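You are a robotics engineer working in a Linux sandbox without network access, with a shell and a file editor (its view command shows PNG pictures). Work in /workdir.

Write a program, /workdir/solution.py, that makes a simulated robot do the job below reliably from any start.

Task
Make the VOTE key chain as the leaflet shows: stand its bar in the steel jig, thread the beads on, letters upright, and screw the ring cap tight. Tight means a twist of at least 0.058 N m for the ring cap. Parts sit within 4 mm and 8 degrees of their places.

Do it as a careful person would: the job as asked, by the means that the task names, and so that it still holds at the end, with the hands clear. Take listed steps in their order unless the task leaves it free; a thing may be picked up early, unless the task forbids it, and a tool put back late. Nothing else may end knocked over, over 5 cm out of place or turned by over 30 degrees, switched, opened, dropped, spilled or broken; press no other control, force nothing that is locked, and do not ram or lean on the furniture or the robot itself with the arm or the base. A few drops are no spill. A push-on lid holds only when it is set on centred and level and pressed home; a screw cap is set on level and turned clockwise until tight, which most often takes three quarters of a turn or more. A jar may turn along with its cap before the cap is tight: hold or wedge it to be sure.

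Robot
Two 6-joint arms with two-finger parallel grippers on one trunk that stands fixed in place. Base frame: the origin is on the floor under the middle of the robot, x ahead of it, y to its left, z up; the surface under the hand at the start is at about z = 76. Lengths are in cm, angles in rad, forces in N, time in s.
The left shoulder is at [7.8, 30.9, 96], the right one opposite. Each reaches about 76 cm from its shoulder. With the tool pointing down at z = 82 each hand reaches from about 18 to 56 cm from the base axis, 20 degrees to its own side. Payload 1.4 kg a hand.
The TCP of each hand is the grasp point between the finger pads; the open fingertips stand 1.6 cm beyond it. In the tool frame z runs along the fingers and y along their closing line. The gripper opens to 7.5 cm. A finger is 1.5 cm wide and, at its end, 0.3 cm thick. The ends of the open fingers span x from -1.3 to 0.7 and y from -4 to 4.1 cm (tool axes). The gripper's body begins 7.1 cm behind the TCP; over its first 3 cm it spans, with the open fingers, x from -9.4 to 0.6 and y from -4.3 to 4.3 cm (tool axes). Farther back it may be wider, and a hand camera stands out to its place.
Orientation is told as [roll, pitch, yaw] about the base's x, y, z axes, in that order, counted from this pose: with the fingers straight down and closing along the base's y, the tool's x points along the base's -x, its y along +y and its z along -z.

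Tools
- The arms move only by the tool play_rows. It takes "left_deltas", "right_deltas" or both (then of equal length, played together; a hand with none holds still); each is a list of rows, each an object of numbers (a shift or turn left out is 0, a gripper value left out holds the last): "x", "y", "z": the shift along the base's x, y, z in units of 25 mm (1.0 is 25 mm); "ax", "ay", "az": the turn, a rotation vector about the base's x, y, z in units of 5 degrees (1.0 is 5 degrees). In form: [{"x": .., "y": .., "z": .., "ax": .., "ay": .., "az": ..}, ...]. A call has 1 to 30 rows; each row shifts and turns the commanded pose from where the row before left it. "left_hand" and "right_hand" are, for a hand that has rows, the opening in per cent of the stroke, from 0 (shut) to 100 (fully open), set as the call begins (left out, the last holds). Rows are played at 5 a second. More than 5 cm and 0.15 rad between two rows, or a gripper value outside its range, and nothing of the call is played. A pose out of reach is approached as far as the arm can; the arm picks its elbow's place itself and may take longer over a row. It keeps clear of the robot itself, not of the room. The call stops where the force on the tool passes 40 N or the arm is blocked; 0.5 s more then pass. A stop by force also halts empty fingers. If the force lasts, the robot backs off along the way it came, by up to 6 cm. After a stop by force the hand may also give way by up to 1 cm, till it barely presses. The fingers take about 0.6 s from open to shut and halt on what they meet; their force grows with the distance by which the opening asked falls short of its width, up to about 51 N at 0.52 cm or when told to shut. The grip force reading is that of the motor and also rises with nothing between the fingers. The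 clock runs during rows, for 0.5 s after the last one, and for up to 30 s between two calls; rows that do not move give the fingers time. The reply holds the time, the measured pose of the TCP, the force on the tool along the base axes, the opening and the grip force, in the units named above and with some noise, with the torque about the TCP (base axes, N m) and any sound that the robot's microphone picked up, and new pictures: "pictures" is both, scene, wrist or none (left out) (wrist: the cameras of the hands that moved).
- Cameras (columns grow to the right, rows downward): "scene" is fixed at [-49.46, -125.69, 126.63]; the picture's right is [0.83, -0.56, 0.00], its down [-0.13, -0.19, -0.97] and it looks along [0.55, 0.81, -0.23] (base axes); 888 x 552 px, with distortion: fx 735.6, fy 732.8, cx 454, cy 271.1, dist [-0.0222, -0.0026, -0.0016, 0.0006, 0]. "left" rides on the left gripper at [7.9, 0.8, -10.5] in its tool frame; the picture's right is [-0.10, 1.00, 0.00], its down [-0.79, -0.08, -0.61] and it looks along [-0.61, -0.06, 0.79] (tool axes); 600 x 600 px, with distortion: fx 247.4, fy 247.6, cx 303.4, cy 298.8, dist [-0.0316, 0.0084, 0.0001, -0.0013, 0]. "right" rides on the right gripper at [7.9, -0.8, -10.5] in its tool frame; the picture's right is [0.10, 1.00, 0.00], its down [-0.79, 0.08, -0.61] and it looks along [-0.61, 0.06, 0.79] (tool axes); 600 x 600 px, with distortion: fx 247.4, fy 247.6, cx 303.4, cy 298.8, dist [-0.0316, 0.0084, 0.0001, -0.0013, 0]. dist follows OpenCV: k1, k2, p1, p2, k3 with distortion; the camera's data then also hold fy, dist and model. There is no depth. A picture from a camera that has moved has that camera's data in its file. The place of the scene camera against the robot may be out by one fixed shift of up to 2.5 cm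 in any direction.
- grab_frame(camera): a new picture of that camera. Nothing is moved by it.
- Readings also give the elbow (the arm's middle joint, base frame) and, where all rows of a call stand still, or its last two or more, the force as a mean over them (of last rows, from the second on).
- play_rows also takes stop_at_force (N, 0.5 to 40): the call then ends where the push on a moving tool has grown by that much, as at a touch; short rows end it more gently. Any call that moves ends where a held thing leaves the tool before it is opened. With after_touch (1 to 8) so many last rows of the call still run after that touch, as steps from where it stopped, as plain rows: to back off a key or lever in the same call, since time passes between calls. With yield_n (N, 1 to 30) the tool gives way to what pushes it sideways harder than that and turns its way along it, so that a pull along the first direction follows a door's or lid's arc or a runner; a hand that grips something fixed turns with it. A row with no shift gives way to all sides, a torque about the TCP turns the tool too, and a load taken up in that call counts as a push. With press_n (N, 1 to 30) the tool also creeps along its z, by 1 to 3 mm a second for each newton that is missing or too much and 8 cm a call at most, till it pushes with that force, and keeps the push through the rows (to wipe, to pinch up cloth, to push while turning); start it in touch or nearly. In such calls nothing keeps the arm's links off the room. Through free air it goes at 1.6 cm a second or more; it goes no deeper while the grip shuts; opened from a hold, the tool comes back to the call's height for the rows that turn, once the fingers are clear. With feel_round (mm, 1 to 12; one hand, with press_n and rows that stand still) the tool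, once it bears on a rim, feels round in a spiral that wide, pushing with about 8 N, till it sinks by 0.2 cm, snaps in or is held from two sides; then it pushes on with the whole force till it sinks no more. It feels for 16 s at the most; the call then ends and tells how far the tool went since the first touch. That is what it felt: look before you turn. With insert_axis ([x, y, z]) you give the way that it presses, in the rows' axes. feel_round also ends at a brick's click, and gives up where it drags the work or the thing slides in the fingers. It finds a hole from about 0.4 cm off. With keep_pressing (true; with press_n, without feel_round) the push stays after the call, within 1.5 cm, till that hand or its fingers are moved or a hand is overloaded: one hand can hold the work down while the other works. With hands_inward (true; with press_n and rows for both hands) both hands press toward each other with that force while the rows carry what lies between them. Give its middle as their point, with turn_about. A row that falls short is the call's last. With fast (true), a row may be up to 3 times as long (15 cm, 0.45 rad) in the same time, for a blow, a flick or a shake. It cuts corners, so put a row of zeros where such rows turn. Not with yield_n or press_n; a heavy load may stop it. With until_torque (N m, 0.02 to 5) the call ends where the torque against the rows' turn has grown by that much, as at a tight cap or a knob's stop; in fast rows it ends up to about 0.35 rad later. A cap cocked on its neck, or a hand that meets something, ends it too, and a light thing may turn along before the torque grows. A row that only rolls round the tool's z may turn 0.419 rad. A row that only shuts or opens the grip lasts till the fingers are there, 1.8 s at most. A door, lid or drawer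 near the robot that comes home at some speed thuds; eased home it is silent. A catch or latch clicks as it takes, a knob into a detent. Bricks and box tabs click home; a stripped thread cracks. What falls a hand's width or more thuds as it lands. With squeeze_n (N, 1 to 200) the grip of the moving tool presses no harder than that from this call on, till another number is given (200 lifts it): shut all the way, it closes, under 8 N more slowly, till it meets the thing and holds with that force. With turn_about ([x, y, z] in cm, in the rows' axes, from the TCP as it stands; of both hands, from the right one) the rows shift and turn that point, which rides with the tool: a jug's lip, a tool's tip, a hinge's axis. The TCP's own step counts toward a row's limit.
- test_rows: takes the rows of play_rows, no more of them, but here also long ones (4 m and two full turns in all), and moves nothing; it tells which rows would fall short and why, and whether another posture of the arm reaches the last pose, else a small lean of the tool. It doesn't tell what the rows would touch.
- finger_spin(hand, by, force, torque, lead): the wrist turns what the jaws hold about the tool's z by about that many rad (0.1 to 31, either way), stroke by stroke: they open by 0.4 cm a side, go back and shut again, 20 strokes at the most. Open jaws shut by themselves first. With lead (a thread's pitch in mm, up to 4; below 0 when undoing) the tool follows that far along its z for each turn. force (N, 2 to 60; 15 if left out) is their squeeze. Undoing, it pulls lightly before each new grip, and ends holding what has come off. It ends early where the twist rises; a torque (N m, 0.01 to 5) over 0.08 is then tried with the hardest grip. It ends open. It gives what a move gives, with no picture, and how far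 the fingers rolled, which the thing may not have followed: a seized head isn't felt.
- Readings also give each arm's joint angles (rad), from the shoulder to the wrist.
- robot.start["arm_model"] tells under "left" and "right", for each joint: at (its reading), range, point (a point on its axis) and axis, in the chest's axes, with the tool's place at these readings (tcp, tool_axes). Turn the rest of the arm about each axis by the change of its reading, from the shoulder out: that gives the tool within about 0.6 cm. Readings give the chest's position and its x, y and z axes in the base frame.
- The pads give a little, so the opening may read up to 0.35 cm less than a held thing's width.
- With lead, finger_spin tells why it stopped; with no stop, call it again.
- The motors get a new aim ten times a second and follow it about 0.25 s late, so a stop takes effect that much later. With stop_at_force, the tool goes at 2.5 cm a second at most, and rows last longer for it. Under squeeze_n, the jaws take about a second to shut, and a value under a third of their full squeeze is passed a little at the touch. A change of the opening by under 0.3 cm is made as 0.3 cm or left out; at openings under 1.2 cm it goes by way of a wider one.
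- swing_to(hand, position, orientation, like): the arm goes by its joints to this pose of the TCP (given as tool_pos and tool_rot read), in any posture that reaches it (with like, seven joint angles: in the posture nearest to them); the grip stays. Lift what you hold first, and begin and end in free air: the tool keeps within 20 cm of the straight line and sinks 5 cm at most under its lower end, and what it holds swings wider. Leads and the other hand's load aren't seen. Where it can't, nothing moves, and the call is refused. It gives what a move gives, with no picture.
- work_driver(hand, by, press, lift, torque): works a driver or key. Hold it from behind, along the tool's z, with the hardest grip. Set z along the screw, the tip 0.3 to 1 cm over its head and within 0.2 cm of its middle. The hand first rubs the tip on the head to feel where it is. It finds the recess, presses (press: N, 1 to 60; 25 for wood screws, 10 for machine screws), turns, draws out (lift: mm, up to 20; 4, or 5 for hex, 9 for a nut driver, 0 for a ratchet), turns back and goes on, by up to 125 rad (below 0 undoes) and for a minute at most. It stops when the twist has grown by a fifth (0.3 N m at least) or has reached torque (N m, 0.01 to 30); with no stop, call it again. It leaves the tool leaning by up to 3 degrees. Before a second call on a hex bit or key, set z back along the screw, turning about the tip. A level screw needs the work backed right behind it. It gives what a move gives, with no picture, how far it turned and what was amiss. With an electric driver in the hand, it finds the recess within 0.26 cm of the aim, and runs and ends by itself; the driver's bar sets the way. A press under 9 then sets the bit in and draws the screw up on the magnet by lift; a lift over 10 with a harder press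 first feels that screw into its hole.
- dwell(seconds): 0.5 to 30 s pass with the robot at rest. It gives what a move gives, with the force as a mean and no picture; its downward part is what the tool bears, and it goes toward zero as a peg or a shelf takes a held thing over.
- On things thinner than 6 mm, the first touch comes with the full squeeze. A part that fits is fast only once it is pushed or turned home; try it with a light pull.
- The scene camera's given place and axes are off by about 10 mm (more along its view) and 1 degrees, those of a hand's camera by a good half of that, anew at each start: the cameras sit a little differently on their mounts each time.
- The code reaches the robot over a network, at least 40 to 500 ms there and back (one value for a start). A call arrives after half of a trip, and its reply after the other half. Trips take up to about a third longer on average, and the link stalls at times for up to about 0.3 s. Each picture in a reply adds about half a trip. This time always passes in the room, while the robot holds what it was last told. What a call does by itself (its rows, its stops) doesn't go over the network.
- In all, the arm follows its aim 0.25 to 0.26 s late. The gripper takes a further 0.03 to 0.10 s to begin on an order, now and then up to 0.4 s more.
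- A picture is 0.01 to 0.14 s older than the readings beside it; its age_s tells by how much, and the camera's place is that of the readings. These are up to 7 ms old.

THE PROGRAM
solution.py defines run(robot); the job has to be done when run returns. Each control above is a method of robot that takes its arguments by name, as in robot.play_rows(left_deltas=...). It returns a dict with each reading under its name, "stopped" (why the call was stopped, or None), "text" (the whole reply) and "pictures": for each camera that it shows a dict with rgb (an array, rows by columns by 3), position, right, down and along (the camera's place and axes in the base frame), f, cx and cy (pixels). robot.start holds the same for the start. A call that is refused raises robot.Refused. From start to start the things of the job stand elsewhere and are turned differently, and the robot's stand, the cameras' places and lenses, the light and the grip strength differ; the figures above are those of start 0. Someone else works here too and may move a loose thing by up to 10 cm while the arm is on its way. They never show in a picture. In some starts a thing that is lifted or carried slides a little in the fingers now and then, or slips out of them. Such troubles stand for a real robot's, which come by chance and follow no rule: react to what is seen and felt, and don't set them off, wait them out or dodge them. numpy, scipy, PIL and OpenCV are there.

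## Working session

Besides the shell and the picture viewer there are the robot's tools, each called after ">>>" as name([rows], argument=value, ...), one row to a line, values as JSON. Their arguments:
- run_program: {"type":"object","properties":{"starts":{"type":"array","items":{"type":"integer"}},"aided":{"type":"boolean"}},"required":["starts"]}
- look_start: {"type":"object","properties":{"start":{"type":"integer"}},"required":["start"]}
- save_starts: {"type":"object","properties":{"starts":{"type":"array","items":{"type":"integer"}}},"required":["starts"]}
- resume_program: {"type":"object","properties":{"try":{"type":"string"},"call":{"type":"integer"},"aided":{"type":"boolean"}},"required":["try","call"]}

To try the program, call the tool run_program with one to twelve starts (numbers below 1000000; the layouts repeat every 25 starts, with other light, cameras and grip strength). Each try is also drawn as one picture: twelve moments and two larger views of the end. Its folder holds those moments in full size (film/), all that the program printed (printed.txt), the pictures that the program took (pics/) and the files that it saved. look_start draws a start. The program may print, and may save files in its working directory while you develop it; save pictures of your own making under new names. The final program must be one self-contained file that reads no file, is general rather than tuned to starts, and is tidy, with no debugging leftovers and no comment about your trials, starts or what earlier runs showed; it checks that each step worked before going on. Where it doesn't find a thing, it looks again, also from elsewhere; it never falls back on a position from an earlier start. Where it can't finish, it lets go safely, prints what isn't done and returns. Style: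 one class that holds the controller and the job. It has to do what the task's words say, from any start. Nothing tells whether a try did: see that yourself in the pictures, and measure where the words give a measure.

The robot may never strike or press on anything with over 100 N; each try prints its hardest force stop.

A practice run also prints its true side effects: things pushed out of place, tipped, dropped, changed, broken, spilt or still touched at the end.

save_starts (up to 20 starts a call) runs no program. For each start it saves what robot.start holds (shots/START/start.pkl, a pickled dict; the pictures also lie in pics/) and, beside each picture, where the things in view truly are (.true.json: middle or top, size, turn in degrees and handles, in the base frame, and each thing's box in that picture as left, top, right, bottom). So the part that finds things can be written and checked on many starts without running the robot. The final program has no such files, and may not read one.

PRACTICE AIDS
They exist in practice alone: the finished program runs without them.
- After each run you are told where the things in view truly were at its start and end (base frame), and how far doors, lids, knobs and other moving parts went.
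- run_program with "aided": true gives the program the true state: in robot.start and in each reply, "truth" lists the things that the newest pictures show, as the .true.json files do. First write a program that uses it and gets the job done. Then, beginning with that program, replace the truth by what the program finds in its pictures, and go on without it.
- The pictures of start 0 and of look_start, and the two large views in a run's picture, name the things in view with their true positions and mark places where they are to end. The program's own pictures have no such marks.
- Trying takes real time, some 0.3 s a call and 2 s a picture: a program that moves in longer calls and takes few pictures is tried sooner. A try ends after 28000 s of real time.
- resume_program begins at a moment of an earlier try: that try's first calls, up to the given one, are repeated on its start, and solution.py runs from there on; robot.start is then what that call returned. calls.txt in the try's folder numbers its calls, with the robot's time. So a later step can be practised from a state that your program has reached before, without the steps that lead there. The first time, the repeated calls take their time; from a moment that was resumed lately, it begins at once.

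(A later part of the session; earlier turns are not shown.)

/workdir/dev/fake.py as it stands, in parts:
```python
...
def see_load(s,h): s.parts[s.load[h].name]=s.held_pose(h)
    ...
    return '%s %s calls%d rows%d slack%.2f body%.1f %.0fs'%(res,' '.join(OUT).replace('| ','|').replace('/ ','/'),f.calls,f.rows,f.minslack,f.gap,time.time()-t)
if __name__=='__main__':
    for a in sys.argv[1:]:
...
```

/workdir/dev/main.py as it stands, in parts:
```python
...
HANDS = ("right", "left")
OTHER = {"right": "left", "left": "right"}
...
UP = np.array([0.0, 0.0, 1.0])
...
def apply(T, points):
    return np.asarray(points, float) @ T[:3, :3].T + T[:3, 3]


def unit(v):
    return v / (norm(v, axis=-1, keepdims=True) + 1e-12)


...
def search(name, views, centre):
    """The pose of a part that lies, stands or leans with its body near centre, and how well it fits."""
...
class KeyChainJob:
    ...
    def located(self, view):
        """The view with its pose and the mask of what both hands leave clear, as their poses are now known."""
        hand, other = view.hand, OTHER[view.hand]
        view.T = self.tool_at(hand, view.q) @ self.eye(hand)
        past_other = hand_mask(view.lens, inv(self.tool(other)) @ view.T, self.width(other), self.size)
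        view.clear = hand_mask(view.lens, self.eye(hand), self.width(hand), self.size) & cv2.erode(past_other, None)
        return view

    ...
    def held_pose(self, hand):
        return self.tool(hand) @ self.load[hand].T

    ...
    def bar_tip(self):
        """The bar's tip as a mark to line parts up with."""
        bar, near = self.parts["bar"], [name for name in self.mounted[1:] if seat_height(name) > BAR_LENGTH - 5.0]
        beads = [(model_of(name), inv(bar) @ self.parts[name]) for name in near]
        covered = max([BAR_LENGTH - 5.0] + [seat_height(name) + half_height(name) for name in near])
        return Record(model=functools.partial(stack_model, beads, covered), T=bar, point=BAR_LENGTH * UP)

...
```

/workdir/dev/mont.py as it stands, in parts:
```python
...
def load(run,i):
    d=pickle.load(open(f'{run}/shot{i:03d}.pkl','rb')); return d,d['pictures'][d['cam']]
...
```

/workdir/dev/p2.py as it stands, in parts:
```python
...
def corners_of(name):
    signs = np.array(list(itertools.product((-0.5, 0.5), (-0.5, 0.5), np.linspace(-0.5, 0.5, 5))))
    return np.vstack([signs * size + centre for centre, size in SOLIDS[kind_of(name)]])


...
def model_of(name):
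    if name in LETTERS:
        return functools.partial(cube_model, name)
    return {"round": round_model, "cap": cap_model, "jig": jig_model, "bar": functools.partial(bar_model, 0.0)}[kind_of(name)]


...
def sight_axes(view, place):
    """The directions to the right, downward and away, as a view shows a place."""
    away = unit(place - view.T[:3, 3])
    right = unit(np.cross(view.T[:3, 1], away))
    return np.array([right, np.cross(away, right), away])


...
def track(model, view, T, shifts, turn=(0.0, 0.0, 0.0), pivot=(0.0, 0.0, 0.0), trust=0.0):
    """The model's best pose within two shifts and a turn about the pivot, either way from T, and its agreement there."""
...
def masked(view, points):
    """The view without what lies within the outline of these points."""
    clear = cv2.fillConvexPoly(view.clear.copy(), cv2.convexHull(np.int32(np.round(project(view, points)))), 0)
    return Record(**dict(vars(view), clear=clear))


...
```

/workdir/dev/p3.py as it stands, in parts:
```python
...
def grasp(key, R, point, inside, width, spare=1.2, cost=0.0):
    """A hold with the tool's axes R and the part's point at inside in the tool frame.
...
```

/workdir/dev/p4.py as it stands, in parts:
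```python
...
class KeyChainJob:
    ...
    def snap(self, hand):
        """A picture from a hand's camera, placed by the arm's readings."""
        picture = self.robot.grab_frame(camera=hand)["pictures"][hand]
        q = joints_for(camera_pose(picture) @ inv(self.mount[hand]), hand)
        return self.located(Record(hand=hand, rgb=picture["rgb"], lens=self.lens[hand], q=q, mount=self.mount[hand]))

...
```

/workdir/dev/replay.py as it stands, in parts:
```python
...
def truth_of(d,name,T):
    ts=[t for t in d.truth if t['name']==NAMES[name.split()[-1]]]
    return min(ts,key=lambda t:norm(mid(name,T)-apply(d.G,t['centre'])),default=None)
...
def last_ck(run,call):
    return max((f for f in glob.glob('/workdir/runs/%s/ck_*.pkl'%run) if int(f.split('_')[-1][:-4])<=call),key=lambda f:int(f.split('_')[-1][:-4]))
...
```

View /workdir/tmp/a.jpg

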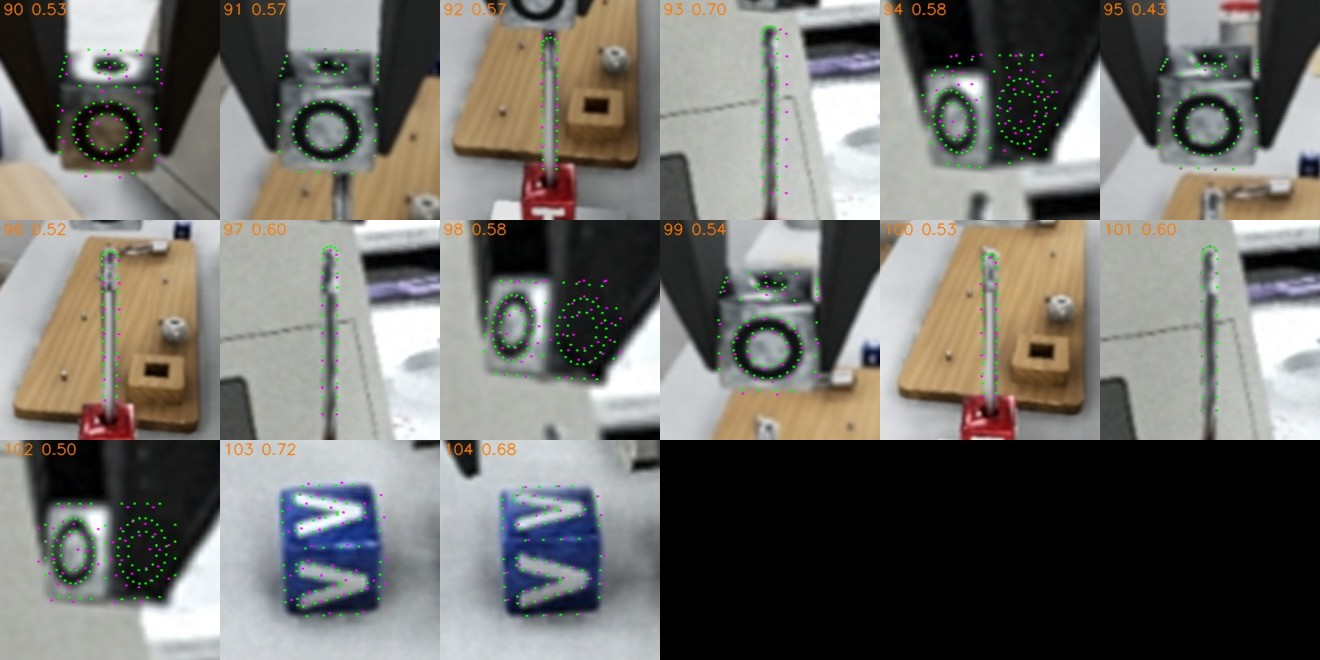

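```bash
cd /workdir; cat > dev/swings.py <<'E'
import re,sys
for run in sys.argv[1:]:
    L=open('/workdir/runs/%s/log.txt'%run).read().split('\n'); cur=None; out=[]
    for i,l in enumerate(L):
        if re.search(r'\s feed (right|left)',l) and '=' not in l.split('feed')[0]: cur=[]; out.append(cur)
        if cur is not None and re.search(r'fit ov\d+ (cube_model|cap_model|partial|bar_model)\S* . s=.* turn',l) and 'sight_load' not in l:
            m=re.search(r' (\w) s=(\S+) turn (\S+)',l)
            n=L[i+1]
            if 'truth' in n:
                t=re.search(r'truth (\w+)\[.*?\] y\S+ t(\S+)',n)
                if t: cur.append('%s s%s sw%.0f(t%s)'%(t[1],m[2],float(m[3]),t[2]))
        if ' leave ' in l: cur=None
    print(run); [print('   ',' | '.join(c)) for c in out if c]
E
python3 dev/swings.py 029_start21 029_start8 029_start3 029_start6 028_start19 028_start20 028_start1 028_start2
```

```text
029_start21
    bar s0.54 sw0(t1) | bar s0.55 sw0(t0) | bar s0.56 sw0(t0)
    E s0.63 sw0(t0) | E s0.63 sw5(t0) | E s0.55 sw0(t5)
    T s0.29 sw0(t1) | T s0.26 sw15(t1)
    O s0.58 sw11(t1) | O s0.58 sw5(t11) | O s0.50 sw0(t6)
    V s0.20 sw6(t1) | V s0.22 sw0(t1) | V s0.20 sw0(t1) | V s0.26 sw4(t1) | V s0.23 sw0(t1)
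029_start8
    bar s0.54 sw0(t0) | bar s0.59 sw0(t0) | bar s0.55 sw0(t0) | bar s0.59 sw0(t0)
    E s0.20 sw0(t1) | E s0.21 sw8(t1)
    T s0.03 sw0(t0) | T s0.11 sw0(t0)
    O s0.40 sw0(t179) | O s0.37 sw0(t180) | O s0.43 sw0(t180) | O s0.41 sw6(t179) | O s0.37 sw0(t174) | O s0.36 sw0(t174) | O s0.35 sw0(t174) | O s0.45 sw0(t174) | O s0.50 sw9(t174) | O s0.45 sw0(t178)
    V s0.46 sw0(t1) | V s0.47 sw0(t1)
029_start3
    bar s0.53 sw0(t1) | bar s0.53 sw0(t1) | bar s0.54 sw0(t1)
    E s0.49 sw0(t0) | E s0.43 sw0(t0)
    T s0.21 sw10(t0) | T s0.64 sw7(t0) | T s0.39 sw5(t8) | T s0.23 sw0(t13) | T s0.18 sw2(t13) | T s0.17 sw13(t13)
    O s0.49 sw0(t0) | O s0.42 sw0(t0)
    V s0.44 sw0(t0) | V s0.38 sw0(t0)
    cap s0.43 sw6(t1) | cap s0.43 sw0(t6) | cap s0.49 sw0(t6) | cap s0.44 sw0(t6)
029_start6
    bar s0.53 sw0(t0) | bar s0.53 sw0(t0) | bar s0.55 sw0(t0)
    E s0.29 sw9(t0) | E s-0.01 sw0(t0) | E s-0.01 sw0(t1)
    T s0.39 sw0(t1) | T s0.34 sw0(t1)
    O s0.55 sw0(t1) | O s0.56 sw0(t1) | O s0.53 sw0(t1)
    V s0.56 sw0(t1) | V s0.53 sw0(t1) | V s0.61 sw0(t1)
    cap s0.46 sw1(t3) | cap s0.36 sw0(t2) | cap s0.39 sw2(t2) | cap s0.42 sw0(t1) | cap s0.38 sw0(t1) | cap s0.38 sw0(t1)
028_start19
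    bar s0.58 sw0(t0) | bar s0.58 sw0(t0) | bar s0.58 sw0(t0) | bar s0.54 sw0(t0)
    E s0.47 sw0(t1) | E s0.40 sw9(t1) | E s0.43 sw11(t9) | E s0.48 sw0(t2)
    T s0.62 sw0(t1) | T s0.51 sw0(t1) | T s0.52 sw0(t1)
    O s0.40 sw12(t1) | O s0.50 sw12(t12) | O s0.53 sw0(t0) | O s0.40 sw9(t1) | O s0.47 sw0(t8) | O s0.51 sw10(t8) | O s0.52 sw0(t1)
    V s0.55 sw0(t0) | V s0.55 sw0(t0) | V s0.56 sw0(t0) | V s0.58 sw0(t0) | V s0.63 sw0(t1) | V s0.57 sw0(t1) | V s0.57 sw0(t1) | V s0.59 sw0(t1)
    cap s0.41 sw1(t1) | cap s0.44 sw0(t2)
028_start20
    bar s0.49 sw0(t0) | bar s0.51 sw0(t0) | bar s0.51 sw0(t0) | bar s0.51 sw0(t0)
    E s0.41 sw0(t0) | E s0.27 sw0(t0) | E s0.33 sw0(t0) | E s0.30 sw0(t0)
    T s0.55 sw0(t0) | T s0.51 sw0(t0)
    O s0.52 sw5(t180) | O s0.49 sw0(t175)
    V s0.43 sw0(t0) | V s0.37 sw0(t0) | V s0.42 sw0(t1) | V s0.46 sw0(t1)
    cap s0.34 sw1(t2) | cap s0.40 sw0(t0)
028_start1
    bar s0.46 sw0(t0)
    E s0.40 sw7(t0) | E s0.50 sw0(t7) | E s0.52 sw9(t7) | E s0.47 sw6(t1)
    T s0.62 sw0(t1) | T s0.55 sw0(t1) | T s0.57 sw0(t1)
    O s0.61 sw0(t1) | O s0.57 sw0(t1) | O s0.56 sw0(t1) | O s0.57 sw0(t1)
    V s0.62 sw0(t1) | V s0.56 sw0(t1) | V s0.55 sw0(t1) | V s0.57 sw0(t1)
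    cap s0.46 sw0(t0)
028_start2
    bar s0.57 sw0(t1) | bar s0.59 sw0(t1) | bar s0.58 sw0(t1) | bar s0.56 sw0(t1)
```

```bash
cd /workdir; for r in 029_start21 029_start8 029_start6 029_start3; do echo $r; grep -E 'fit ov[0-9]+ (cube|round|cap)_model\S* [lr] s=' runs/$r/log.txt | grep -B0 ' l s=' | awk '{for(i=1;i<=NF;i++) if($i ~ /^ov/) o=$i; for(i=1;i<=NF;i++) if($i ~ /^s=/) s=$i; for(i=1;i<=NF;i++) if($i ~ /_model/) m=$i; printf "%s:%s:%s ", o, substr(m,1,1) substr(m,13,1), substr(s,3)} END {print ""}'; done; cat dev/ov.py
```

```text
029_start21
ov26:r:0.55 ov26:r:0.55 ov30:r:0.41 ov30:r:0.41 ov34:r:0.03 ov34:r:0.03 ov38:r:0.06 ov38:r:0.06 ov42:r:0.10 ov42:r:0.10 ov46:r:0.21 ov46:r:0.21 ov50:r:0.24 ov50:r:0.24 ov54:r:0.09 ov54:r:0.09 ov64:cE:0.63 ov64:cE:0.63 ov68:cE:0.63 ov68:cE:0.63 ov72:cE:0.55 ov72:cE:0.55 ov82:cT:0.29 ov82:cT:0.29 ov86:cT:0.26 ov86:cT:0.26 ov94:cO:0.58 ov94:cO:0.58 ov98:cO:0.58 ov98:cO:0.58 ov102:cO:0.50 ov103:cV:0.72 ov104:cV:0.68 ov105:cV:0.41 ov106:cV:0.28 ov107:cV:0.42 ov107:cV:0.42 ov115:cV:0.20 ov115:cV:0.20 ov119:cV:0.22 ov119:cV:0.22 ov123:cV:0.20 ov123:cV:0.20 ov127:cV:0.26 ov127:cV:0.26 ov131:cV:0.23 ov131:cV:0.23 ov139:r:0.98 ov139:r:0.98 ov145:c:0.55 ov146:c:0.52 ov147:c:0.56 ov148:c:0.48 ov149:c:0.45 ov150:c:0.44 ov151:c:0.35 ov152:c:0.36 ov153:c:0.43 ov154:c:0.46 ov155:c:0.31 ov156:c:0.36 ov158:c:0.34 ov159:c:0.29 ov160:c:0.27 
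029_start8
ov29:r:0.44 ov29:r:0.44 ov33:r:0.38 ov33:r:0.38 ov43:cE:0.20 ov43:cE:0.20 ov47:cE:0.21 ov48:cT:0.54 ov49:cT:0.55 ov50:cT:0.52 ov51:cT:0.55 ov52:cT:0.58 ov52:cT:0.58 ov60:cT:0.03 ov60:cT:0.03 ov64:cT:0.11 ov65:cO:0.52 ov66:cO:0.56 ov67:cO:0.42 ov68:cO:0.39 ov69:cO:0.36 ov70:cO:0.32 ov71:cO:0.35 ov71:cO:0.35 ov79:cO:0.40 ov79:cO:0.40 ov83:cO:0.37 ov83:cO:0.37 ov87:cO:0.43 ov87:cO:0.43 ov91:cO:0.41 ov91:cO:0.41 ov95:cO:0.37 ov95:cO:0.37 ov99:cO:0.36 ov99:cO:0.36 ov103:cO:0.35 ov103:cO:0.35 ov107:cO:0.45 ov107:cO:0.45 ov111:cO:0.50 ov111:cO:0.50 ov115:cO:0.45 ov115:cO:0.45 ov117:cV:0.58 ov118:cV:0.58 ov119:cV:0.49 ov120:cV:0.32 ov121:cV:0.42 ov121:cV:0.42 ov129:cV:0.46 ov129:cV:0.46 ov133:cV:0.47 ov133:cV:0.47 ov141:r:0.33 ov141:r:0.33 ov145:r:0.30 ov148:c:0.51 ov149:c:0.52 ov150:c:0.50 ov151:c:0.51 ov152:c:0.48 ov153:c:0.50 ov154:c:0.10 ov155:c:0.05 
029_start6
ov24:r:0.13 ov24:r:0.13 ov28:r:0.21 ov28:r:0.21 ov45:cE:0.29 ov45:cE:0.29 ov49:cE:-0.01 ov49:cE:-0.01 ov53:cE:-0.01 ov53:cE:-0.01 ov61:cT:0.39 ov61:cT:0.39 ov65:cT:0.34 ov65:cT:0.34 ov73:cO:0.55 ov73:cO:0.55 ov77:cO:0.56 ov77:cO:0.56 ov81:cO:0.53 ov81:cO:0.53 ov89:cV:0.56 ov89:cV:0.56 ov93:cV:0.53 ov93:cV:0.53 ov97:cV:0.61 ov97:cV:0.61 ov106:r:0.40 ov106:r:0.40 ov110:r:0.20 ov110:r:0.20 ov114:r:0.29 ov117:c:0.38 ov118:c:0.43 ov119:c:0.40 ov120:c:0.34 ov121:c:0.39 ov122:c:0.29 ov123:c:0.38 ov124:c:0.40 ov125:c:0.44 ov126:c:0.40 ov127:c:0.41 ov127:c:0.41 ov131:c:0.44 ov131:c:0.44 ov135:c:0.42 ov135:c:0.42 ov139:c:0.42 ov139:c:0.42 ov143:c:0.41 ov143:c:0.41 ov147:c:0.46 
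029_start3
ov26:r:0.41 ov26:r:0.41 ov30:r:0.40 ov30:r:0.40 ov40:cE:0.49 ov40:cE:0.49 ov44:cE:0.43 ov44:cE:0.43 ov53:cT:0.21 ov53:cT:0.21 ov57:cT:0.64 ov57:cT:0.64 ov61:cT:0.39 ov61:cT:0.39 ov65:cT:0.23 ov65:cT:0.23 ov69:cT:0.18 ov69:cT:0.18 ov73:cT:0.17 ov74:cO:0.45 ov75:cO:0.46 ov76:cO:0.48 ov77:cO:0.55 ov78:cO:0.48 ov78:cO:0.48 ov86:cO:0.49 ov86:cO:0.49 ov90:cO:0.42 ov90:cO:0.42 ov98:cV:0.44 ov98:cV:0.44 ov102:cV:0.38 ov103:r:0.64 ov104:r:0.59 ov105:r:0.33 ov106:r:0.64 ov107:r:0.34 ov107:r:0.34 ov117:r:0.32 ov117:r:0.32 ov121:r:0.44 ov124:c:0.37 ov125:c:0.40 ov126:c:0.42 ov127:c:0.41 ov128:c:0.41 ov129:c:0.32 ov130:c:0.33 ov131:c:0.25 ov132:c:0.30 ov133:c:0.43 ov134:c:0.49 ov135:c:0.32 ov136:c:0.42 ov136:c:0.42 ov140:c:0.42 ov140:c:0.42 ov144:c:0.41 ov144:c:0.41 ov148:c:0.44 
import sys,glob,cv2,numpy as np
# ov.py RUN a b [RUN a b ...] -> tmp/a.jpg
ims=[]; A=sys.argv[1:]
for k in range(0,len(A),3):
    for i in range(int(A[k+1]),int(A[k+2])+1):
        f='/workdir/runs/%s/ov%03d.jpg'%(A[k],i); im=cv2.imread(f) if glob.glob(f) else None
        if im is not None: ims+=[im[:,x:x+220] for x in range(0,im.shape[1],220)]
cols=min(6,len(ims))
while len(ims)%cols: ims.append(np.zeros_like(ims[0]))
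cv2.imwrite('/workdir/tmp/a.jpg',np.vstack([np.hstack(ims[i:i+cols]) for i in range(0,len(ims),cols)]),[cv2.IMWRITE_JPEG_QUALITY,90])
```

```bash
cd /workdir; python3 dev/ov.py 029_start21 26 26 029_start21 30 30 029_start21 34 34 029_start21 46 46 029_start21 82 82 029_start21 115 115 029_start21 139 139 029_start8 43 43 029_start8 60 60 029_start6 24 24 029_start6 45 45 029_start6 49 49 029_start6 110 110 029_start3 53 53 029_start3 57 57 029_start3 65 65 029_start3 40 40 029_start6 89 89
```

```text
(no output)
```

View /workdir/tmp/a.jpg

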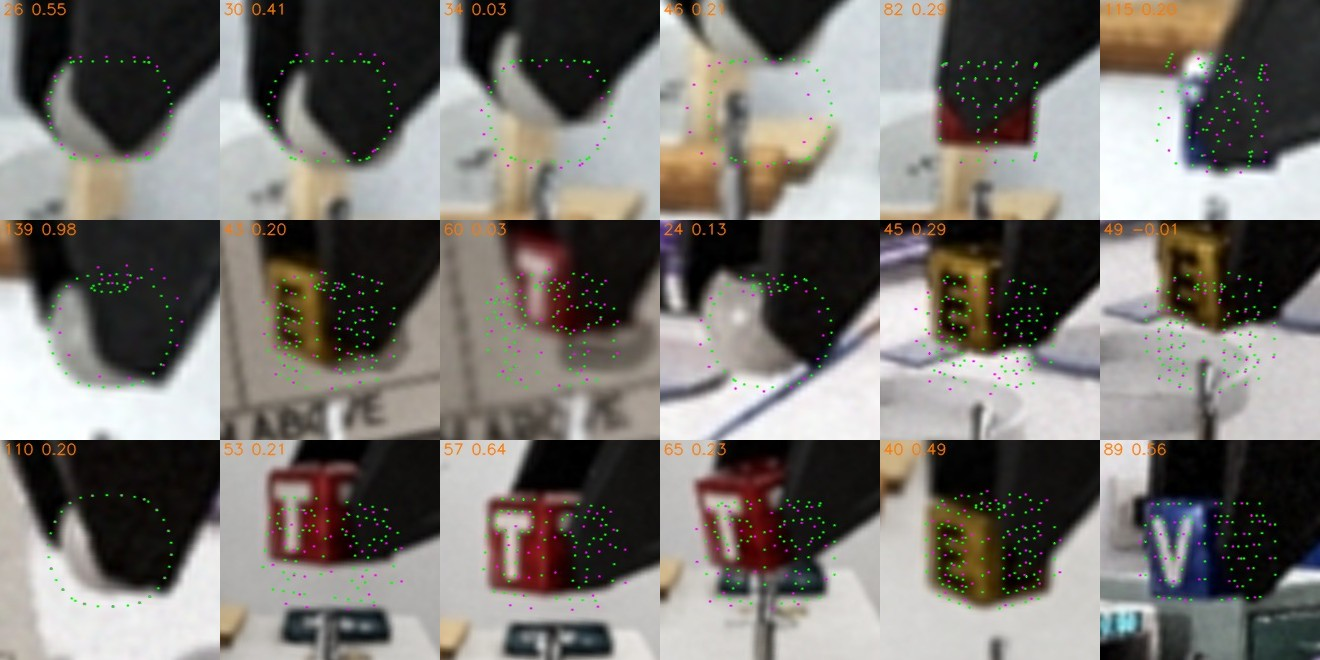

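```bash
cd /workdir; cat dev/offplan.py | head -30; cat dev/feeds.py; sed -n 1,3p py
```

```text
from wrap import *
import wrap
wrap.log=lambda *a:None
CK={s:'/workdir/runs/%s_start%d/ck_survey.pkl'%('011' if s in(0,1,2,7) else '008' if s==4 else '012' if s in (5,6,8,9,10,11,12,13,14) else '013',s) for s in range(25)}
def load(path):
    j=KeyChainJob.__new__(KeyChainJob); d,_,_=pickle.load(open(CK.get(path,path),'rb')); vars(j).update(defaults(d)); return j
def pit(T): return 'yaw%.0f pitch%.0f roll%.0f'%(np.degrees(heading(np.cross(T[:3,1],UP))),np.degrees(np.arctan2(-T[2,0],-T[2,2])),np.degrees(np.arcsin(T[2,1])))
def mount_all(j):
    bar=j.parts['bar']=j.parts['jig']@pose(p=-SOCKET_DEPTH*UP); z=FOOT[2]; j.mounted=['bar']
    for n in BEADS:
        h=CUBE if n in LETTERS else BALL_HALF; j.parts[n]=bar@pose(p=(z+h)*UP); z+=2*h; j.mounted.append(n)
def chain(j,name,goals,**how):
    out=[]
    for k in range(5):
        t=time.time()
        try: s=j.plan(name,goals,**how)
        except RuntimeError as e: out.append('FAIL'); break
        out.append('%s %s c%.1f %s -> %s %s (%.1fs)'%(s.hand[0],s.grasp.key,s.grasp.cost,pit(j.parts[name]@s.grasp.T),s.to[:2,3].round(0),pit(s.to@s.grasp.T),time.time()-t))
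        j.parts[name]=s.to
        if s.final: break
    return out
# feeds.py RUN..: errors (mm, against the bar; across/along the own ray/up) at each sighting of each feed
from replay import *
import re
def errs(line):
    return [np.array(list(map(float,m.split()))) for m in re.findall(r'err\[([^\]]*)\]',line)]
for run in sys.argv[1:]:
    L=open('/workdir/runs/%s/log.txt'%run).read().split('\n'); out=None
    for i,l in enumerate(L):
        if re.search(r'  feed ',l): out=[]; first=True; sc=[]; info=''
        elif out is not None:
            if 'fit ov' in l: sc.append(re.search(r' ([rl]) s=(\S+)',l).group(2)[1:])
            if '   truth' in l and errs(l):
                e=errs(l); e=e[0]-(e[1] if len(e)>1 and 'truth bar' not in l else 0); c=int(l.split()[0])
                if first:
                    d=pickle.load(open('/workdir/runs/%s/v%04d.pkl'%(run,c),'rb')); h=d['view']['hand']; ld=d['load'][h]; p=(d['tools'][h]@ld.T)[:3,3]
                    s=p-d['view']['T'][:3,3]; a=unit(s*[1,1,0]); A=np.array([np.cross(a,UP),a,UP]); info='%s %s dip%.0f elbow%.1f'%(ld.name,h[0],np.degrees(dip(s)),d['view']['q'][2])
                    try:
                        o=pickle.load(open('/workdir/runs/%s/v%04d.pkl'%(run,c+1),'rb')); so=p-o['view']['T'][:3,3]; info+=' obs%.0f/%.0f/%.0f'%(abs(np.degrees(M.wrap(heading(so)-heading(s)))),np.degrees(dip(so)),norm(so))
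                    except FileNotFoundError: pass
                    out.append('first(%.0f,%.0f,%.0f)'%tuple(A@e)); first=False
                elif 'see_load' not in L[i-3]+L[i-4] or len(sc)>=2: out.append('%s(%.0f,%.0f,%.0f)'%(''.join([sc[0],'/',sc[-1]]),*(A@e))); sc=[]
            if re.search(r'  leave |!!|stop_at_force',l):
                print(run[:3]+run[9:],info,' '.join(out),'FAIL' if '!!' in l else ''); out=None
#!/bin/bash
# run python with dev/ on the path
export OMP_NUM_THREADS=1 PYTHONPATH=$PYTHONPATH:/workdir/dev; exec python3 "$@"
```

```bash
cd /workdir; cp -r dev/p7.py tmp/p7_old.py; cp dev/main.py tmp/main_029.py; cat > dev/refeed.py <<'E'
# refeed.py RUN..: replays the sightings of each feed with the present sight_load; errors in mm (across, along own ray, up)
from replay import *
import re
M.track=W._track
def dump(run,c):
    d=pickle.load(open('/workdir/runs/%s/v%04d.pkl'%(run,c),'rb')); v=Record(**d['view']); v.rgb=cv2.imdecode(v.rgb,1); v.clear=cv2.imdecode(v.clear,0); d['view']=v; return Record(**d)
def feeds(run):
    cur=None
    for l in open('/workdir/runs/%s/log.txt'%run):
        if re.search(r'  feed ',l):
            if cur: yield cur
            cur=[]
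        elif cur is not None and re.search(r'  sight_load (\w+) \{\} True',l): cur.append(int(l.split()[0]))
    if cur: yield cur
def replay(run,calls,step=None):
    j=load(last_ck(run,calls[0])); out=[]
    for k,c in enumerate(calls):
        try: own,side=dump(run,c+1),dump(run,c+2)
        except FileNotFoundError: break
        h=own.view.hand; o=OTHER[h]
        if side.view.hand!=o: break
        if k==0:
            j.parts,j.load,j.mounted=own.parts,own.load,own.mounted; j.bias={x:np.zeros(3) for x in HANDS}
            name=j.load[h].name; mark=Record(model=jig_model,T=j.parts['jig'],point=np.zeros(3)) if name=='bar' else j.bar_tip()
        qs={h:own.view.q,o:side.view.q}; j.joints=lambda x:qs[x]; j.width=lambda x:own.widths[x]
        j.snap=lambda x:j.located(Record(**vars((own if x==h else side).view)))
        def err():
            T=j.held_pose(h); t=truth_of(own,name,T); e=mid(name,T)-apply(own.G,t['centre']); ref='jig' if name=='bar' else 'bar'
            t=truth_of(own,ref,j.parts[ref]); e=e-(mid(ref,j.parts[ref])-apply(own.G,t['centre']))
            a=unit((T[:3,3]-own.view.T[:3,3])*[1,1,0]); return np.array([np.cross(a,UP),a,UP])@e*10
        try:
            if k==0: out.append(err())
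            (step or KeyChainJob.sight_load)(j,h,mark,True); out.append(err())
        except RuntimeError: out.append(np.full(3,np.nan))
        except TypeError:
            if not own.truth or truth_of(own,name,j.held_pose(h)) is None: continue
            raise
        if k>=3: break
    return name,out
def main(step=None):
    E=[]
    for run in sys.argv[1:]:
        if run[0]=='-': continue
        for calls in feeds(run):
            try: name,out=replay(run,calls,step)
            except (TypeError,UnboundLocalError): continue
            if name=='bar' and '-b' not in sys.argv: continue
            print(run[:3]+run[9:],name,' '.join('(%.0f,%.0f,%.0f)'%tuple(e) for e in out),flush=True); E+=out[1:]
    E=np.array(E); print('n',len(E),'fail',np.isnan(E[:,0]).sum(),'rms',np.sqrt(np.nanmean(E**2,0)),'p90',np.nanpercentile(np.abs(E),90,axis=0))
if __name__=='__main__': main()
E
(time ./py dev/refeed.py 029_start21 029_start8 028_start19 > tmp/o1.txt) 2>&1 | grep real & ./py dev/refeed.py 029_start3 029_start6 028_start20 028_start1 > tmp/o2.txt 2>&1; wait; cat tmp/o1.txt tmp/o2.txt
```

```text
real	0m17.369s
02921 first round (-3,0,1) (0,1,1) (3,2,1) (2,3,2) (2,3,3)
02921 E (-0,-0,3) (-0,1,2) (0,1,-1) (1,-0,1)
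02921 T (-3,0,3) (-1,-0,-0) (-1,5,-1)
02921 O (-1,-0,3) (-0,1,1) (0,1,-1) (0,1,-1)
02921 V (-3,2,3) (-0,3,0) (-0,3,1) (-0,3,1) (0,3,1)
02921 last round (0,-2,3) (1,0,0)
0298 first round (-0,-3,-2) (-0,0,-1) (-1,1,1)
0298 E (1,-1,-1) (-0,-2,-1) (-0,-1,1)
0298 T (0,-0,-0) (0,-0,-0) (-0,0,-1)
0298 O (2,-1,-1) (1,-3,-1) (-0,-3,-1) (-0,-3,-2) (0,-3,-1)
0298 V (3,-1,-1) (0,-1,-1) (0,0,1)
0298 last round (1,-1,-1) (-0,-1,0) (0,1,1)
02819 first round (-1,0,1) (-0,-0,0) (1,0,-1) (-0,1,0)
02819 E (1,-1,1) (1,-0,-0) (1,0,1) (0,-0,1) (0,-0,-0)
02819 T (1,0,1) (-0,1,-1) (0,1,-0) (0,1,1)
02819 O (1,0,-0) (-0,0,0) (-0,1,-1) (0,0,-2) (-0,1,0)
02819 V (1,1,0) (0,0,-0) (1,0,0) (0,0,-0) (0,0,0)
02819 last round (1,0,1) (0,2,-0) (-0,1,0) (0,1,-0) (0,1,-0)
02819 last round (2,-2,2) (1,1,1) (1,2,1) (0,1,1) (1,2,1)
02819 cap (-1,1,2) (-1,1,1) (-2,0,1)
n 59 fail 0 rms [0.72 1.64 0.96] p90 [1.   2.93 1.34]
0293 first round (0,-0,1) (1,0,1) (-0,1,1)
0293 E (-2,-2,2) (-0,-0,-0) (-0,-1,-0)
0293 T (0,-2,0) (0,-3,2) (0,0,7) (-0,1,5) (-0,2,2)
0293 O (-0,-1,1) (-1,0,-0) (-1,1,-0)
0293 V (-0,-0,1) (-1,1,1) (-0,0,1)
0293 last round (-2,3,3) (-0,2,1) (-1,2,1)
0293 cap (2,2,0) (2,4,-1) (2,2,-0) (1,0,-0) (-0,-2,-0)
0296 first round (-0,2,-2) (-1,2,-3) (-1,0,-2)
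0296 E (-2,2,-1) (-0,2,-1) (0,3,0) (1,2,-1)
0296 T (1,0,-1) (0,0,0) (-0,-0,1)
0296 O (1,-1,-1) (0,-0,-1) (-0,0,-1) (0,0,-1)
0296 V (-1,1,-0) (0,1,-0) (0,0,0) (0,0,1)
0296 last round (0,0,1) (0,0,0) (-1,0,-2) (-0,1,0)
0296 cap (2,-2,-1) (4,-2,1) (2,2,1) (-1,4,-0) (-0,4,1)
02820 first round (-1,-1,0) (-0,-0,-0) (-0,0,0)
02820 E (-2,-0,1) (-0,0,-1) (-0,-0,3) (-0,0,2) (-1,0,2)
02820 T (-0,-2,2) (-1,-0,1) (0,-0,1)
02820 O (-1,-1,0) (0,0,0) (-1,1,-0)
02820 V (-0,-0,2) (0,1,1) (0,0,0) (0,1,0) (0,1,0)
02820 last round (0,-1,2) (0,1,1) (0,1,1)
02820 cap (1,-3,1) (0,-3,0) (-1,-2,-1) (-1,-1,-0)
0281 first round (0,1,-1) (-0,1,-1) (-1,1,-0) (-0,1,-0)
0281 E (1,0,-1) (0,-1,-0) (0,1,2) (0,0,0) (0,2,1)
0281 T (0,-2,-1) (-0,-0,-0) (-0,-1,-1) (-0,-0,-1)
0281 O (1,-2,-0) (1,-1,-0) (1,1,-0) (1,1,-1) (1,0,1)
0281 V (0,-1,1) (0,-0,0) (0,-1,-0) (0,-0,-1) (1,1,-0)
0281 last round (-1,-1,0) (-1,1,1) (-1,1,1) (-1,1,0) (-2,2,1)
0281 cap (1,-1,-1) (-0,-0,0)
n 80 fail 0 rms [0.83 1.35 1.38] p90 [1.14 2.19 1.81]
```

```bash
cd /workdir; cat > tmp/var.py <<'E'
from refeed import *
import refeed
P=dict(sv=0.3,ov=0.6,lv=0.4,tr=0.04,th=0.31,mode=1,gain=1.0,rng=0.7)
for a in sys.argv[1:]:
    if a.startswith('-') and '=' in a: k,v=a[1:].split('='); P[k]=float(v)
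def mis(j,view,hand,mark,w):
    view=masked(view,apply(j.held_pose(hand),corners_of(j.load[hand].name)))
    found,score=M.track(mark.model,view,mark.T,np.array(w)[:,None]*sight_axes(view,apply(mark.T,mark.point))[:2])
    sh=mark.T[:3,3]-found[:3,3]
    return sh if score>0.19+0.17*norm(sh) else None
def step(self,hand,mark,watched):
    own,load,other=self.see_load(hand),self.load[hand],OTHER[hand]
    if (shift:=mis(self,own,hand,mark,(0.6,P['ov']))) is None: raise RuntimeError
    self.bias[hand]=self.bias[hand]+shift
    self.bias[other]=np.zeros(3)
    if (shift:=mis(self,side:=self.snap(other),hand,mark,(0.9,P['sv']))) is not None:
        self.bias[other]=shift; held=self.held_pose(hand); side=self.located(side); p=apply(held,load.grasp.point)
        away=sight_axes(own,p)[2]; right,down,_=sight_axes(side,p)
        if P['mode']==1:
            T,score=M.track(model_of(load.name),side,held,np.array([P['rng']*away,P['lv']*down]),trust=P['tr'])
        else:
            T,score=M.track(model_of(load.name),side,held,np.array([P['rng']*0.8*right,P['lv']*down]),trust=P['tr'])
        if score>P['th']:
            self.bias[hand]=self.bias[hand]+P['gain']*away*((T-held)[:3,3]@right)/(away@right)
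main(step)
E
R="029_start21 029_start8 028_start19 029_start3 029_start6 028_start20 028_start1"
./py tmp/var.py $R > tmp/o1.txt 2>&1 & ./py tmp/var.py $R -mode=2 | tail -1; wait; cat tmp/o1.txt
```

```text
n 139 fail 0 rms [0.73 1.69 1.14] p90 [1.   2.74 1.71]
02921 first round (-3,0,1) (0,1,1) (1,0,-1) (1,-1,-0) (2,-0,4)
02921 E (-0,-0,3) (-0,1,1) (0,1,1) (0,-0,1)
02921 T (-3,0,3) (-1,1,-0) (-1,0,-0)
02921 O (-1,-0,3) (-0,0,3) (0,1,-0) (-0,1,1)
02921 V (-3,2,3) (-0,3,1) (-0,4,0) (-0,4,-0) (0,5,1)
02921 last round (0,-2,3) (0,0,1)
0298 first round (-0,-3,-2) (-0,1,-1) (-1,1,0)
0298 E (1,-1,-1) (-0,-2,-1) (-0,-0,0)
0298 T (0,-0,-0) (0,-0,-0) (-0,0,-1)
0298 O (2,-1,-1) (1,-3,-1) (-0,-3,-0) (-0,-3,-1) (0,0,0)
0298 V (3,-1,-1) (0,-1,0) (0,0,1)
0298 last round (1,-1,-1) (-0,0,0) (0,1,0)
02819 first round (-1,0,1) (-0,-0,0) (1,0,-1) (-0,1,1)
02819 E (1,-1,1) (1,-0,1) (1,1,-0) (0,-0,-1) (0,-0,-0)
02819 T (1,0,1) (-0,1,-1) (1,1,-2) (1,1,0)
02819 O (1,0,-0) (-0,0,-0) (-0,1,-1) (0,3,-1) (-0,1,-1)
02819 V (1,1,0) (1,1,-1) (1,0,-1) (0,0,-1) (0,0,0)
02819 last round (1,0,1) (0,2,0) (0,0,-0) (1,0,0) (0,0,0)
02819 last round (2,-2,2) (1,1,1) (1,2,-1) (1,0,0) (1,0,-0)
02819 cap (-1,1,2) (-1,1,1) (-2,-0,0)
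0293 first round (0,-0,1) (1,1,2) (0,0,2)
0293 E (-2,-2,2) (-0,-1,-0) (0,-1,-1)
0293 T (0,-2,0) (0,-1,3) (0,-1,5) (-0,-1,3) (0,-0,1)
0293 O (-0,-1,1) (-1,0,-1) (-1,1,-1)
0293 V (-0,-0,1) (-1,1,1) (-0,0,1)
0293 last round (-2,3,3) (-0,2,0) (-0,1,1)
0293 cap (2,2,0) (2,5,0) (2,3,0) (1,1,0) (-0,-1,0)
0296 first round (-0,2,-2) (-1,2,-3) (-1,0,-2)
0296 E (-2,2,-1) (-0,0,-0) (0,1,1) (1,1,1)
0296 T (1,0,-1) (0,0,0) (-0,-0,0)
0296 O (1,-1,-1) (0,0,-1) (-0,1,-1) (0,0,0)
0296 V (-1,1,-0) (0,1,0) (0,0,-0) (0,0,1)
0296 last round (0,0,1) (0,-1,1) (-1,-0,1) (-0,-0,2)
0296 cap (2,-2,-1) (4,-2,1) (3,0,1) (-1,2,0) (-0,2,1)
02820 first round (-1,-1,0) (-0,-0,-1) (-0,-0,1)
02820 E (-2,-0,1) (-0,0,0) (-0,0,2) (-0,0,2) (-1,0,3)
02820 T (-0,-2,2) (-1,0,1) (0,0,-0)
02820 O (-1,-1,0) (0,1,0) (-0,1,-1)
02820 V (-0,-0,2) (0,1,1) (0,0,-1) (0,1,-1) (1,1,-1)
02820 last round (0,-1,2) (0,0,2) (0,1,-0)
02820 cap (1,-3,1) (0,-3,1) (-1,-1,-0) (-1,0,0)
0281 first round (0,1,-1) (-0,0,-1) (-1,2,-0) (-0,1,-0)
0281 E (1,0,-1) (0,-1,1) (0,0,4) (0,-0,1) (0,-0,1)
0281 T (0,-2,-1) (-0,-0,-0) (-0,-1,-1) (-0,-0,-1)
0281 O (1,-2,-0) (1,-1,0) (1,1,-0) (1,-1,-0) (1,-1,1)
0281 V (0,-1,1) (0,-0,1) (0,-1,1) (0,-0,0) (1,1,1)
0281 last round (-1,-1,0) (-1,2,0) (-1,1,-1) (-1,1,-0) (-2,2,-0)
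0281 cap (1,-1,-1) (-0,0,1)
n 139 fail 0 rms [0.74 1.28 1.19] p90 [1.   1.95 1.69]
```

```bash
cd /workdir; python3 dev/ov.py 029_start6 124 147; grep -A75 'feed left' runs/029_start6/log.txt | grep -E 'fit ov|truth cap|> ' | cut -c1-190 | sed -E 's/ c *[0-9.]+ +/ /; s/shift \[[^]]*\]//' | head -50
```

```text
 415  873.1 > play r 12  p [ 29.96 -42.35  96.73] tr [-1  0  0] F [ 0.6  0.  -0.7] M [-0.01  0.01 -0.04] w 2.69 0.0  
 416  878.4 > play l 22  p [ 37.83 -28.27  93.51] tr [ 1  0 -1] F [-0.3 -0.8  2.4] M [0.03 0.04 0.  ] w 1.19 30.7  
 417  881.7 > play r 12  p [ 37.08 -31.04 100.79] tr [ 2  0 -1] F [ 0.7 -0.5  1.3] M [-0.02  0.06 -0.01] w 2.69 0.1  
 418  883.3 > play l 5  p [ 37.87 -28.35  92.11] tr [1 1 0] F [-2.1  3.7  1.8] M [ 0.06  0.03 -0.01] w 1.19 30.7  
 419  883.3 fit ov127 cap_model l s=0.41 turn 0.0  rda [0.67 0.48 0.06]
 419  883.3 truth cap[ 38.8 -29.3  92.5] y42.0 t3 err[-2.2  0.8 -0.4] dyaw7 tilt1 | bar[ 38.9 -29.1  83.2] y-101.0 t0 err[ 0.1 -0.  -0. ] dyaw0 tilt0
 419  883.3 fit ov128 stack_model([(functool l s=0.36 turn 0.0  rda [ 1.76 -1.36  0.24]
 420  883.3 fit ov129 stack_model([(functool r s=0.38 turn 0.0  rda [-1.68 -0.37  0.03]
 420  883.3 fit ov130 cap_model r s=0.46 turn 1.2  rda [-0.58  0.36 -0.58]
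 420  883.3 truth cap[ 38.8 -29.3  92.5] y42.0 t3 err[-3.9 -0.3  1.2] dyaw7 tilt2 | bar[ 38.9 -29.1  83.2] y-101.0 t0 err[ 0.1 -0.  -0. ] dyaw0 tilt0
 421  885.7 > play l 5  p [ 38.05 -28.29  91.96] tr [1 1 0] F [-0.2  0.8  1.3] M [0.05 0.06 0.03] w 1.19 30.3  
 422  885.7 fit ov131 cap_model l s=0.44 turn 0.0  rda [ 0.1  -1.17 -0.12]
 422  885.7 truth cap[ 39.  -29.3  92.4] y42.0 t2 err[-1.8 -1.9  0. ] dyaw7 tilt1 | bar[ 38.9 -29.1  83.2] y-101.0 t0 err[ 0.1 -0.  -0. ] dyaw0 tilt0
 422  885.7 fit ov132 stack_model([(functool l s=0.35 turn 0.0  rda [-0.24 -0.12  0.03]
 423  885.7 fit ov133 stack_model([(functool r s=0.40 turn 0.0  rda [-0.    0.18 -0.02]
 423  885.7 fit ov134 cap_model r s=0.36 turn 0.0  rda [0.55 0.29 0.19]
 423  885.7 truth cap[ 39.  -29.3  92.4] y42.0 t2 err[-2.  -1.2  0.3] dyaw7 tilt1 | bar[ 38.9 -29.1  83.2] y-101.0 t0 err[ 0.1 -0.  -0. ] dyaw0 tilt0
 424  888.5 > play l 8  p [ 38.08 -28.29  91.15] tr [ 1  1 -6] F [-0.7  1.3  3. ] M [0.03 0.06 0.02] w 1.19 30.7  
 425  891.3 > play l 11  p [ 38.14 -28.16  91.88] tr [0 0 1] F [-2.5  5.4  2.3] M [0.   0.03 0.03] w 1.19 30.7  
 426  891.3 fit ov135 cap_model l s=0.42 turn 0.0  rda [-0.41 -0.32 -0.04]
 426  891.3 truth cap[ 39.1 -29.1  92.4] y42.0 t2 err[ 0.7 -1.2 -0.7] dyaw8 tilt1 | bar[ 38.9 -29.1  83.2] y-101.0 t0 err[ 0.1 -0.  -0. ] dyaw0 tilt0
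 426  891.3 fit ov136 stack_model([(functool l s=0.33 turn 0.0  rda [-1.    0.24 -0.02]
 427  891.3 fit ov137 stack_model([(functool r s=0.41 turn 0.0  rda [-0.18 -0.18  0.02]
 427  891.3 fit ov138 cap_model r s=0.39 turn 2.4  rda [-0.13 -0.87  0.36]
 427  891.3 truth cap[ 39.1 -29.1  92.4] y42.0 t2 err[ 1.8 -0.9 -1.7] dyaw8 tilt3 | bar[ 38.9 -29.1  83.2] y-101.0 t0 err[ 0.1 -0.  -0. ] dyaw0 tilt0
 428  893.8 > play l 6  p [ 38.04 -28.29  92.15] tr [ 0  0 -1] F [0.5 0.  2.1] M [ 0.06  0.05 -0.05] w 1.19 30.4  
 429  893.8 fit ov139 cap_model l s=0.42 turn 0.0  rda [0.21 0.8  0.08]
 429  893.8 truth cap[ 39.1 -29.1  92.7] y42.0 t1 err[ 0.3 -1.3 -0.9] dyaw7 tilt0 | bar[ 38.9 -29.1  83.2] y-101.0 t0 err[ 0.1 -0.  -0. ] dyaw0 tilt0
 429  893.8 fit ov140 stack_model([(functool l s=0.32 turn 0.0  rda [-1.   -0.25  0.08]
 430  893.8 fit ov141 stack_model([(functool r s=0.38 turn 0.0  rda [0. 0. 0.]
 430  893.8 fit ov142 cap_model r s=0.42 turn 0.0  rda [-0.1   0.51 -0.31]
 430  893.8 truth cap[ 39.1 -29.1  92.7] y42.0 t1 err[ 1.  -0.7 -0. ] dyaw7 tilt0 | bar[ 38.9 -29.1  83.2] y-101.0 t0 err[ 0.1 -0.  -0. ] dyaw0 tilt0
 431  896.1 > play l 5  p [ 37.92 -28.47  91.9 ] tr [1 0 0] F [-0.6  0.9  1.7] M [ 0.02  0.04 -0.01] w 1.19 30.2  
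 432  896.1 fit ov143 cap_model l s=0.41 turn 0.0  rda [ 0.   -1.33 -0.13]
 432  896.1 truth cap[ 39.1 -29.3  92.5] y42.0 t1 err[-1.6 -3.1 -1.6] dyaw7 tilt0 | bar[ 38.9 -29.1  83.2] y-101.0 t0 err[ 0.1 -0.  -0. ] dyaw0 tilt0
 432  896.1 fit ov144 stack_model([(functool l s=0.31 turn 0.0  rda [-1.38  0.13  0.01]
 433  896.1 fit ov145 stack_model([(functool r s=0.41 turn 0.0  rda [0. 0. 0.]
 433  896.1 fit ov146 cap_model r s=0.38 turn 0.0  rda [ 0.14 -0.41  0.29]
 433  896.1 truth cap[ 39.1 -29.3  92.5] y42.0 t1 err[-0.5 -2.3 -2.1] dyaw7 tilt0 | bar[ 38.9 -29.1  83.2] y-101.0 t0 err[ 0.1 -0.  -0. ] dyaw0 tilt0
 434  898.6 > play l 6  p [ 37.88 -28.4   91.94] tr [-1  0  1] F [-0.7  1.7  1.8] M [0.03 0.01 0.03] w 1.19 30.7  
 435  898.6 fit ov147 cap_model l s=0.46 turn 0.0  rda [-0.11  0.82  0.08]
 435  898.6 truth cap[ 39.  -29.2  92.5] y42.0 t1 err[-0.3 -0.3 -1.1] dyaw7 tilt0 | bar[ 38.9 -29.1  83.2] y-101.0 t0 err[ 0.1 -0.  -0. ] dyaw0 tilt0
 435  898.6 fit ov148 stack_model([(functool l s=0.33 turn 0.0  rda [ 0.76  0.23 -0.07]
```

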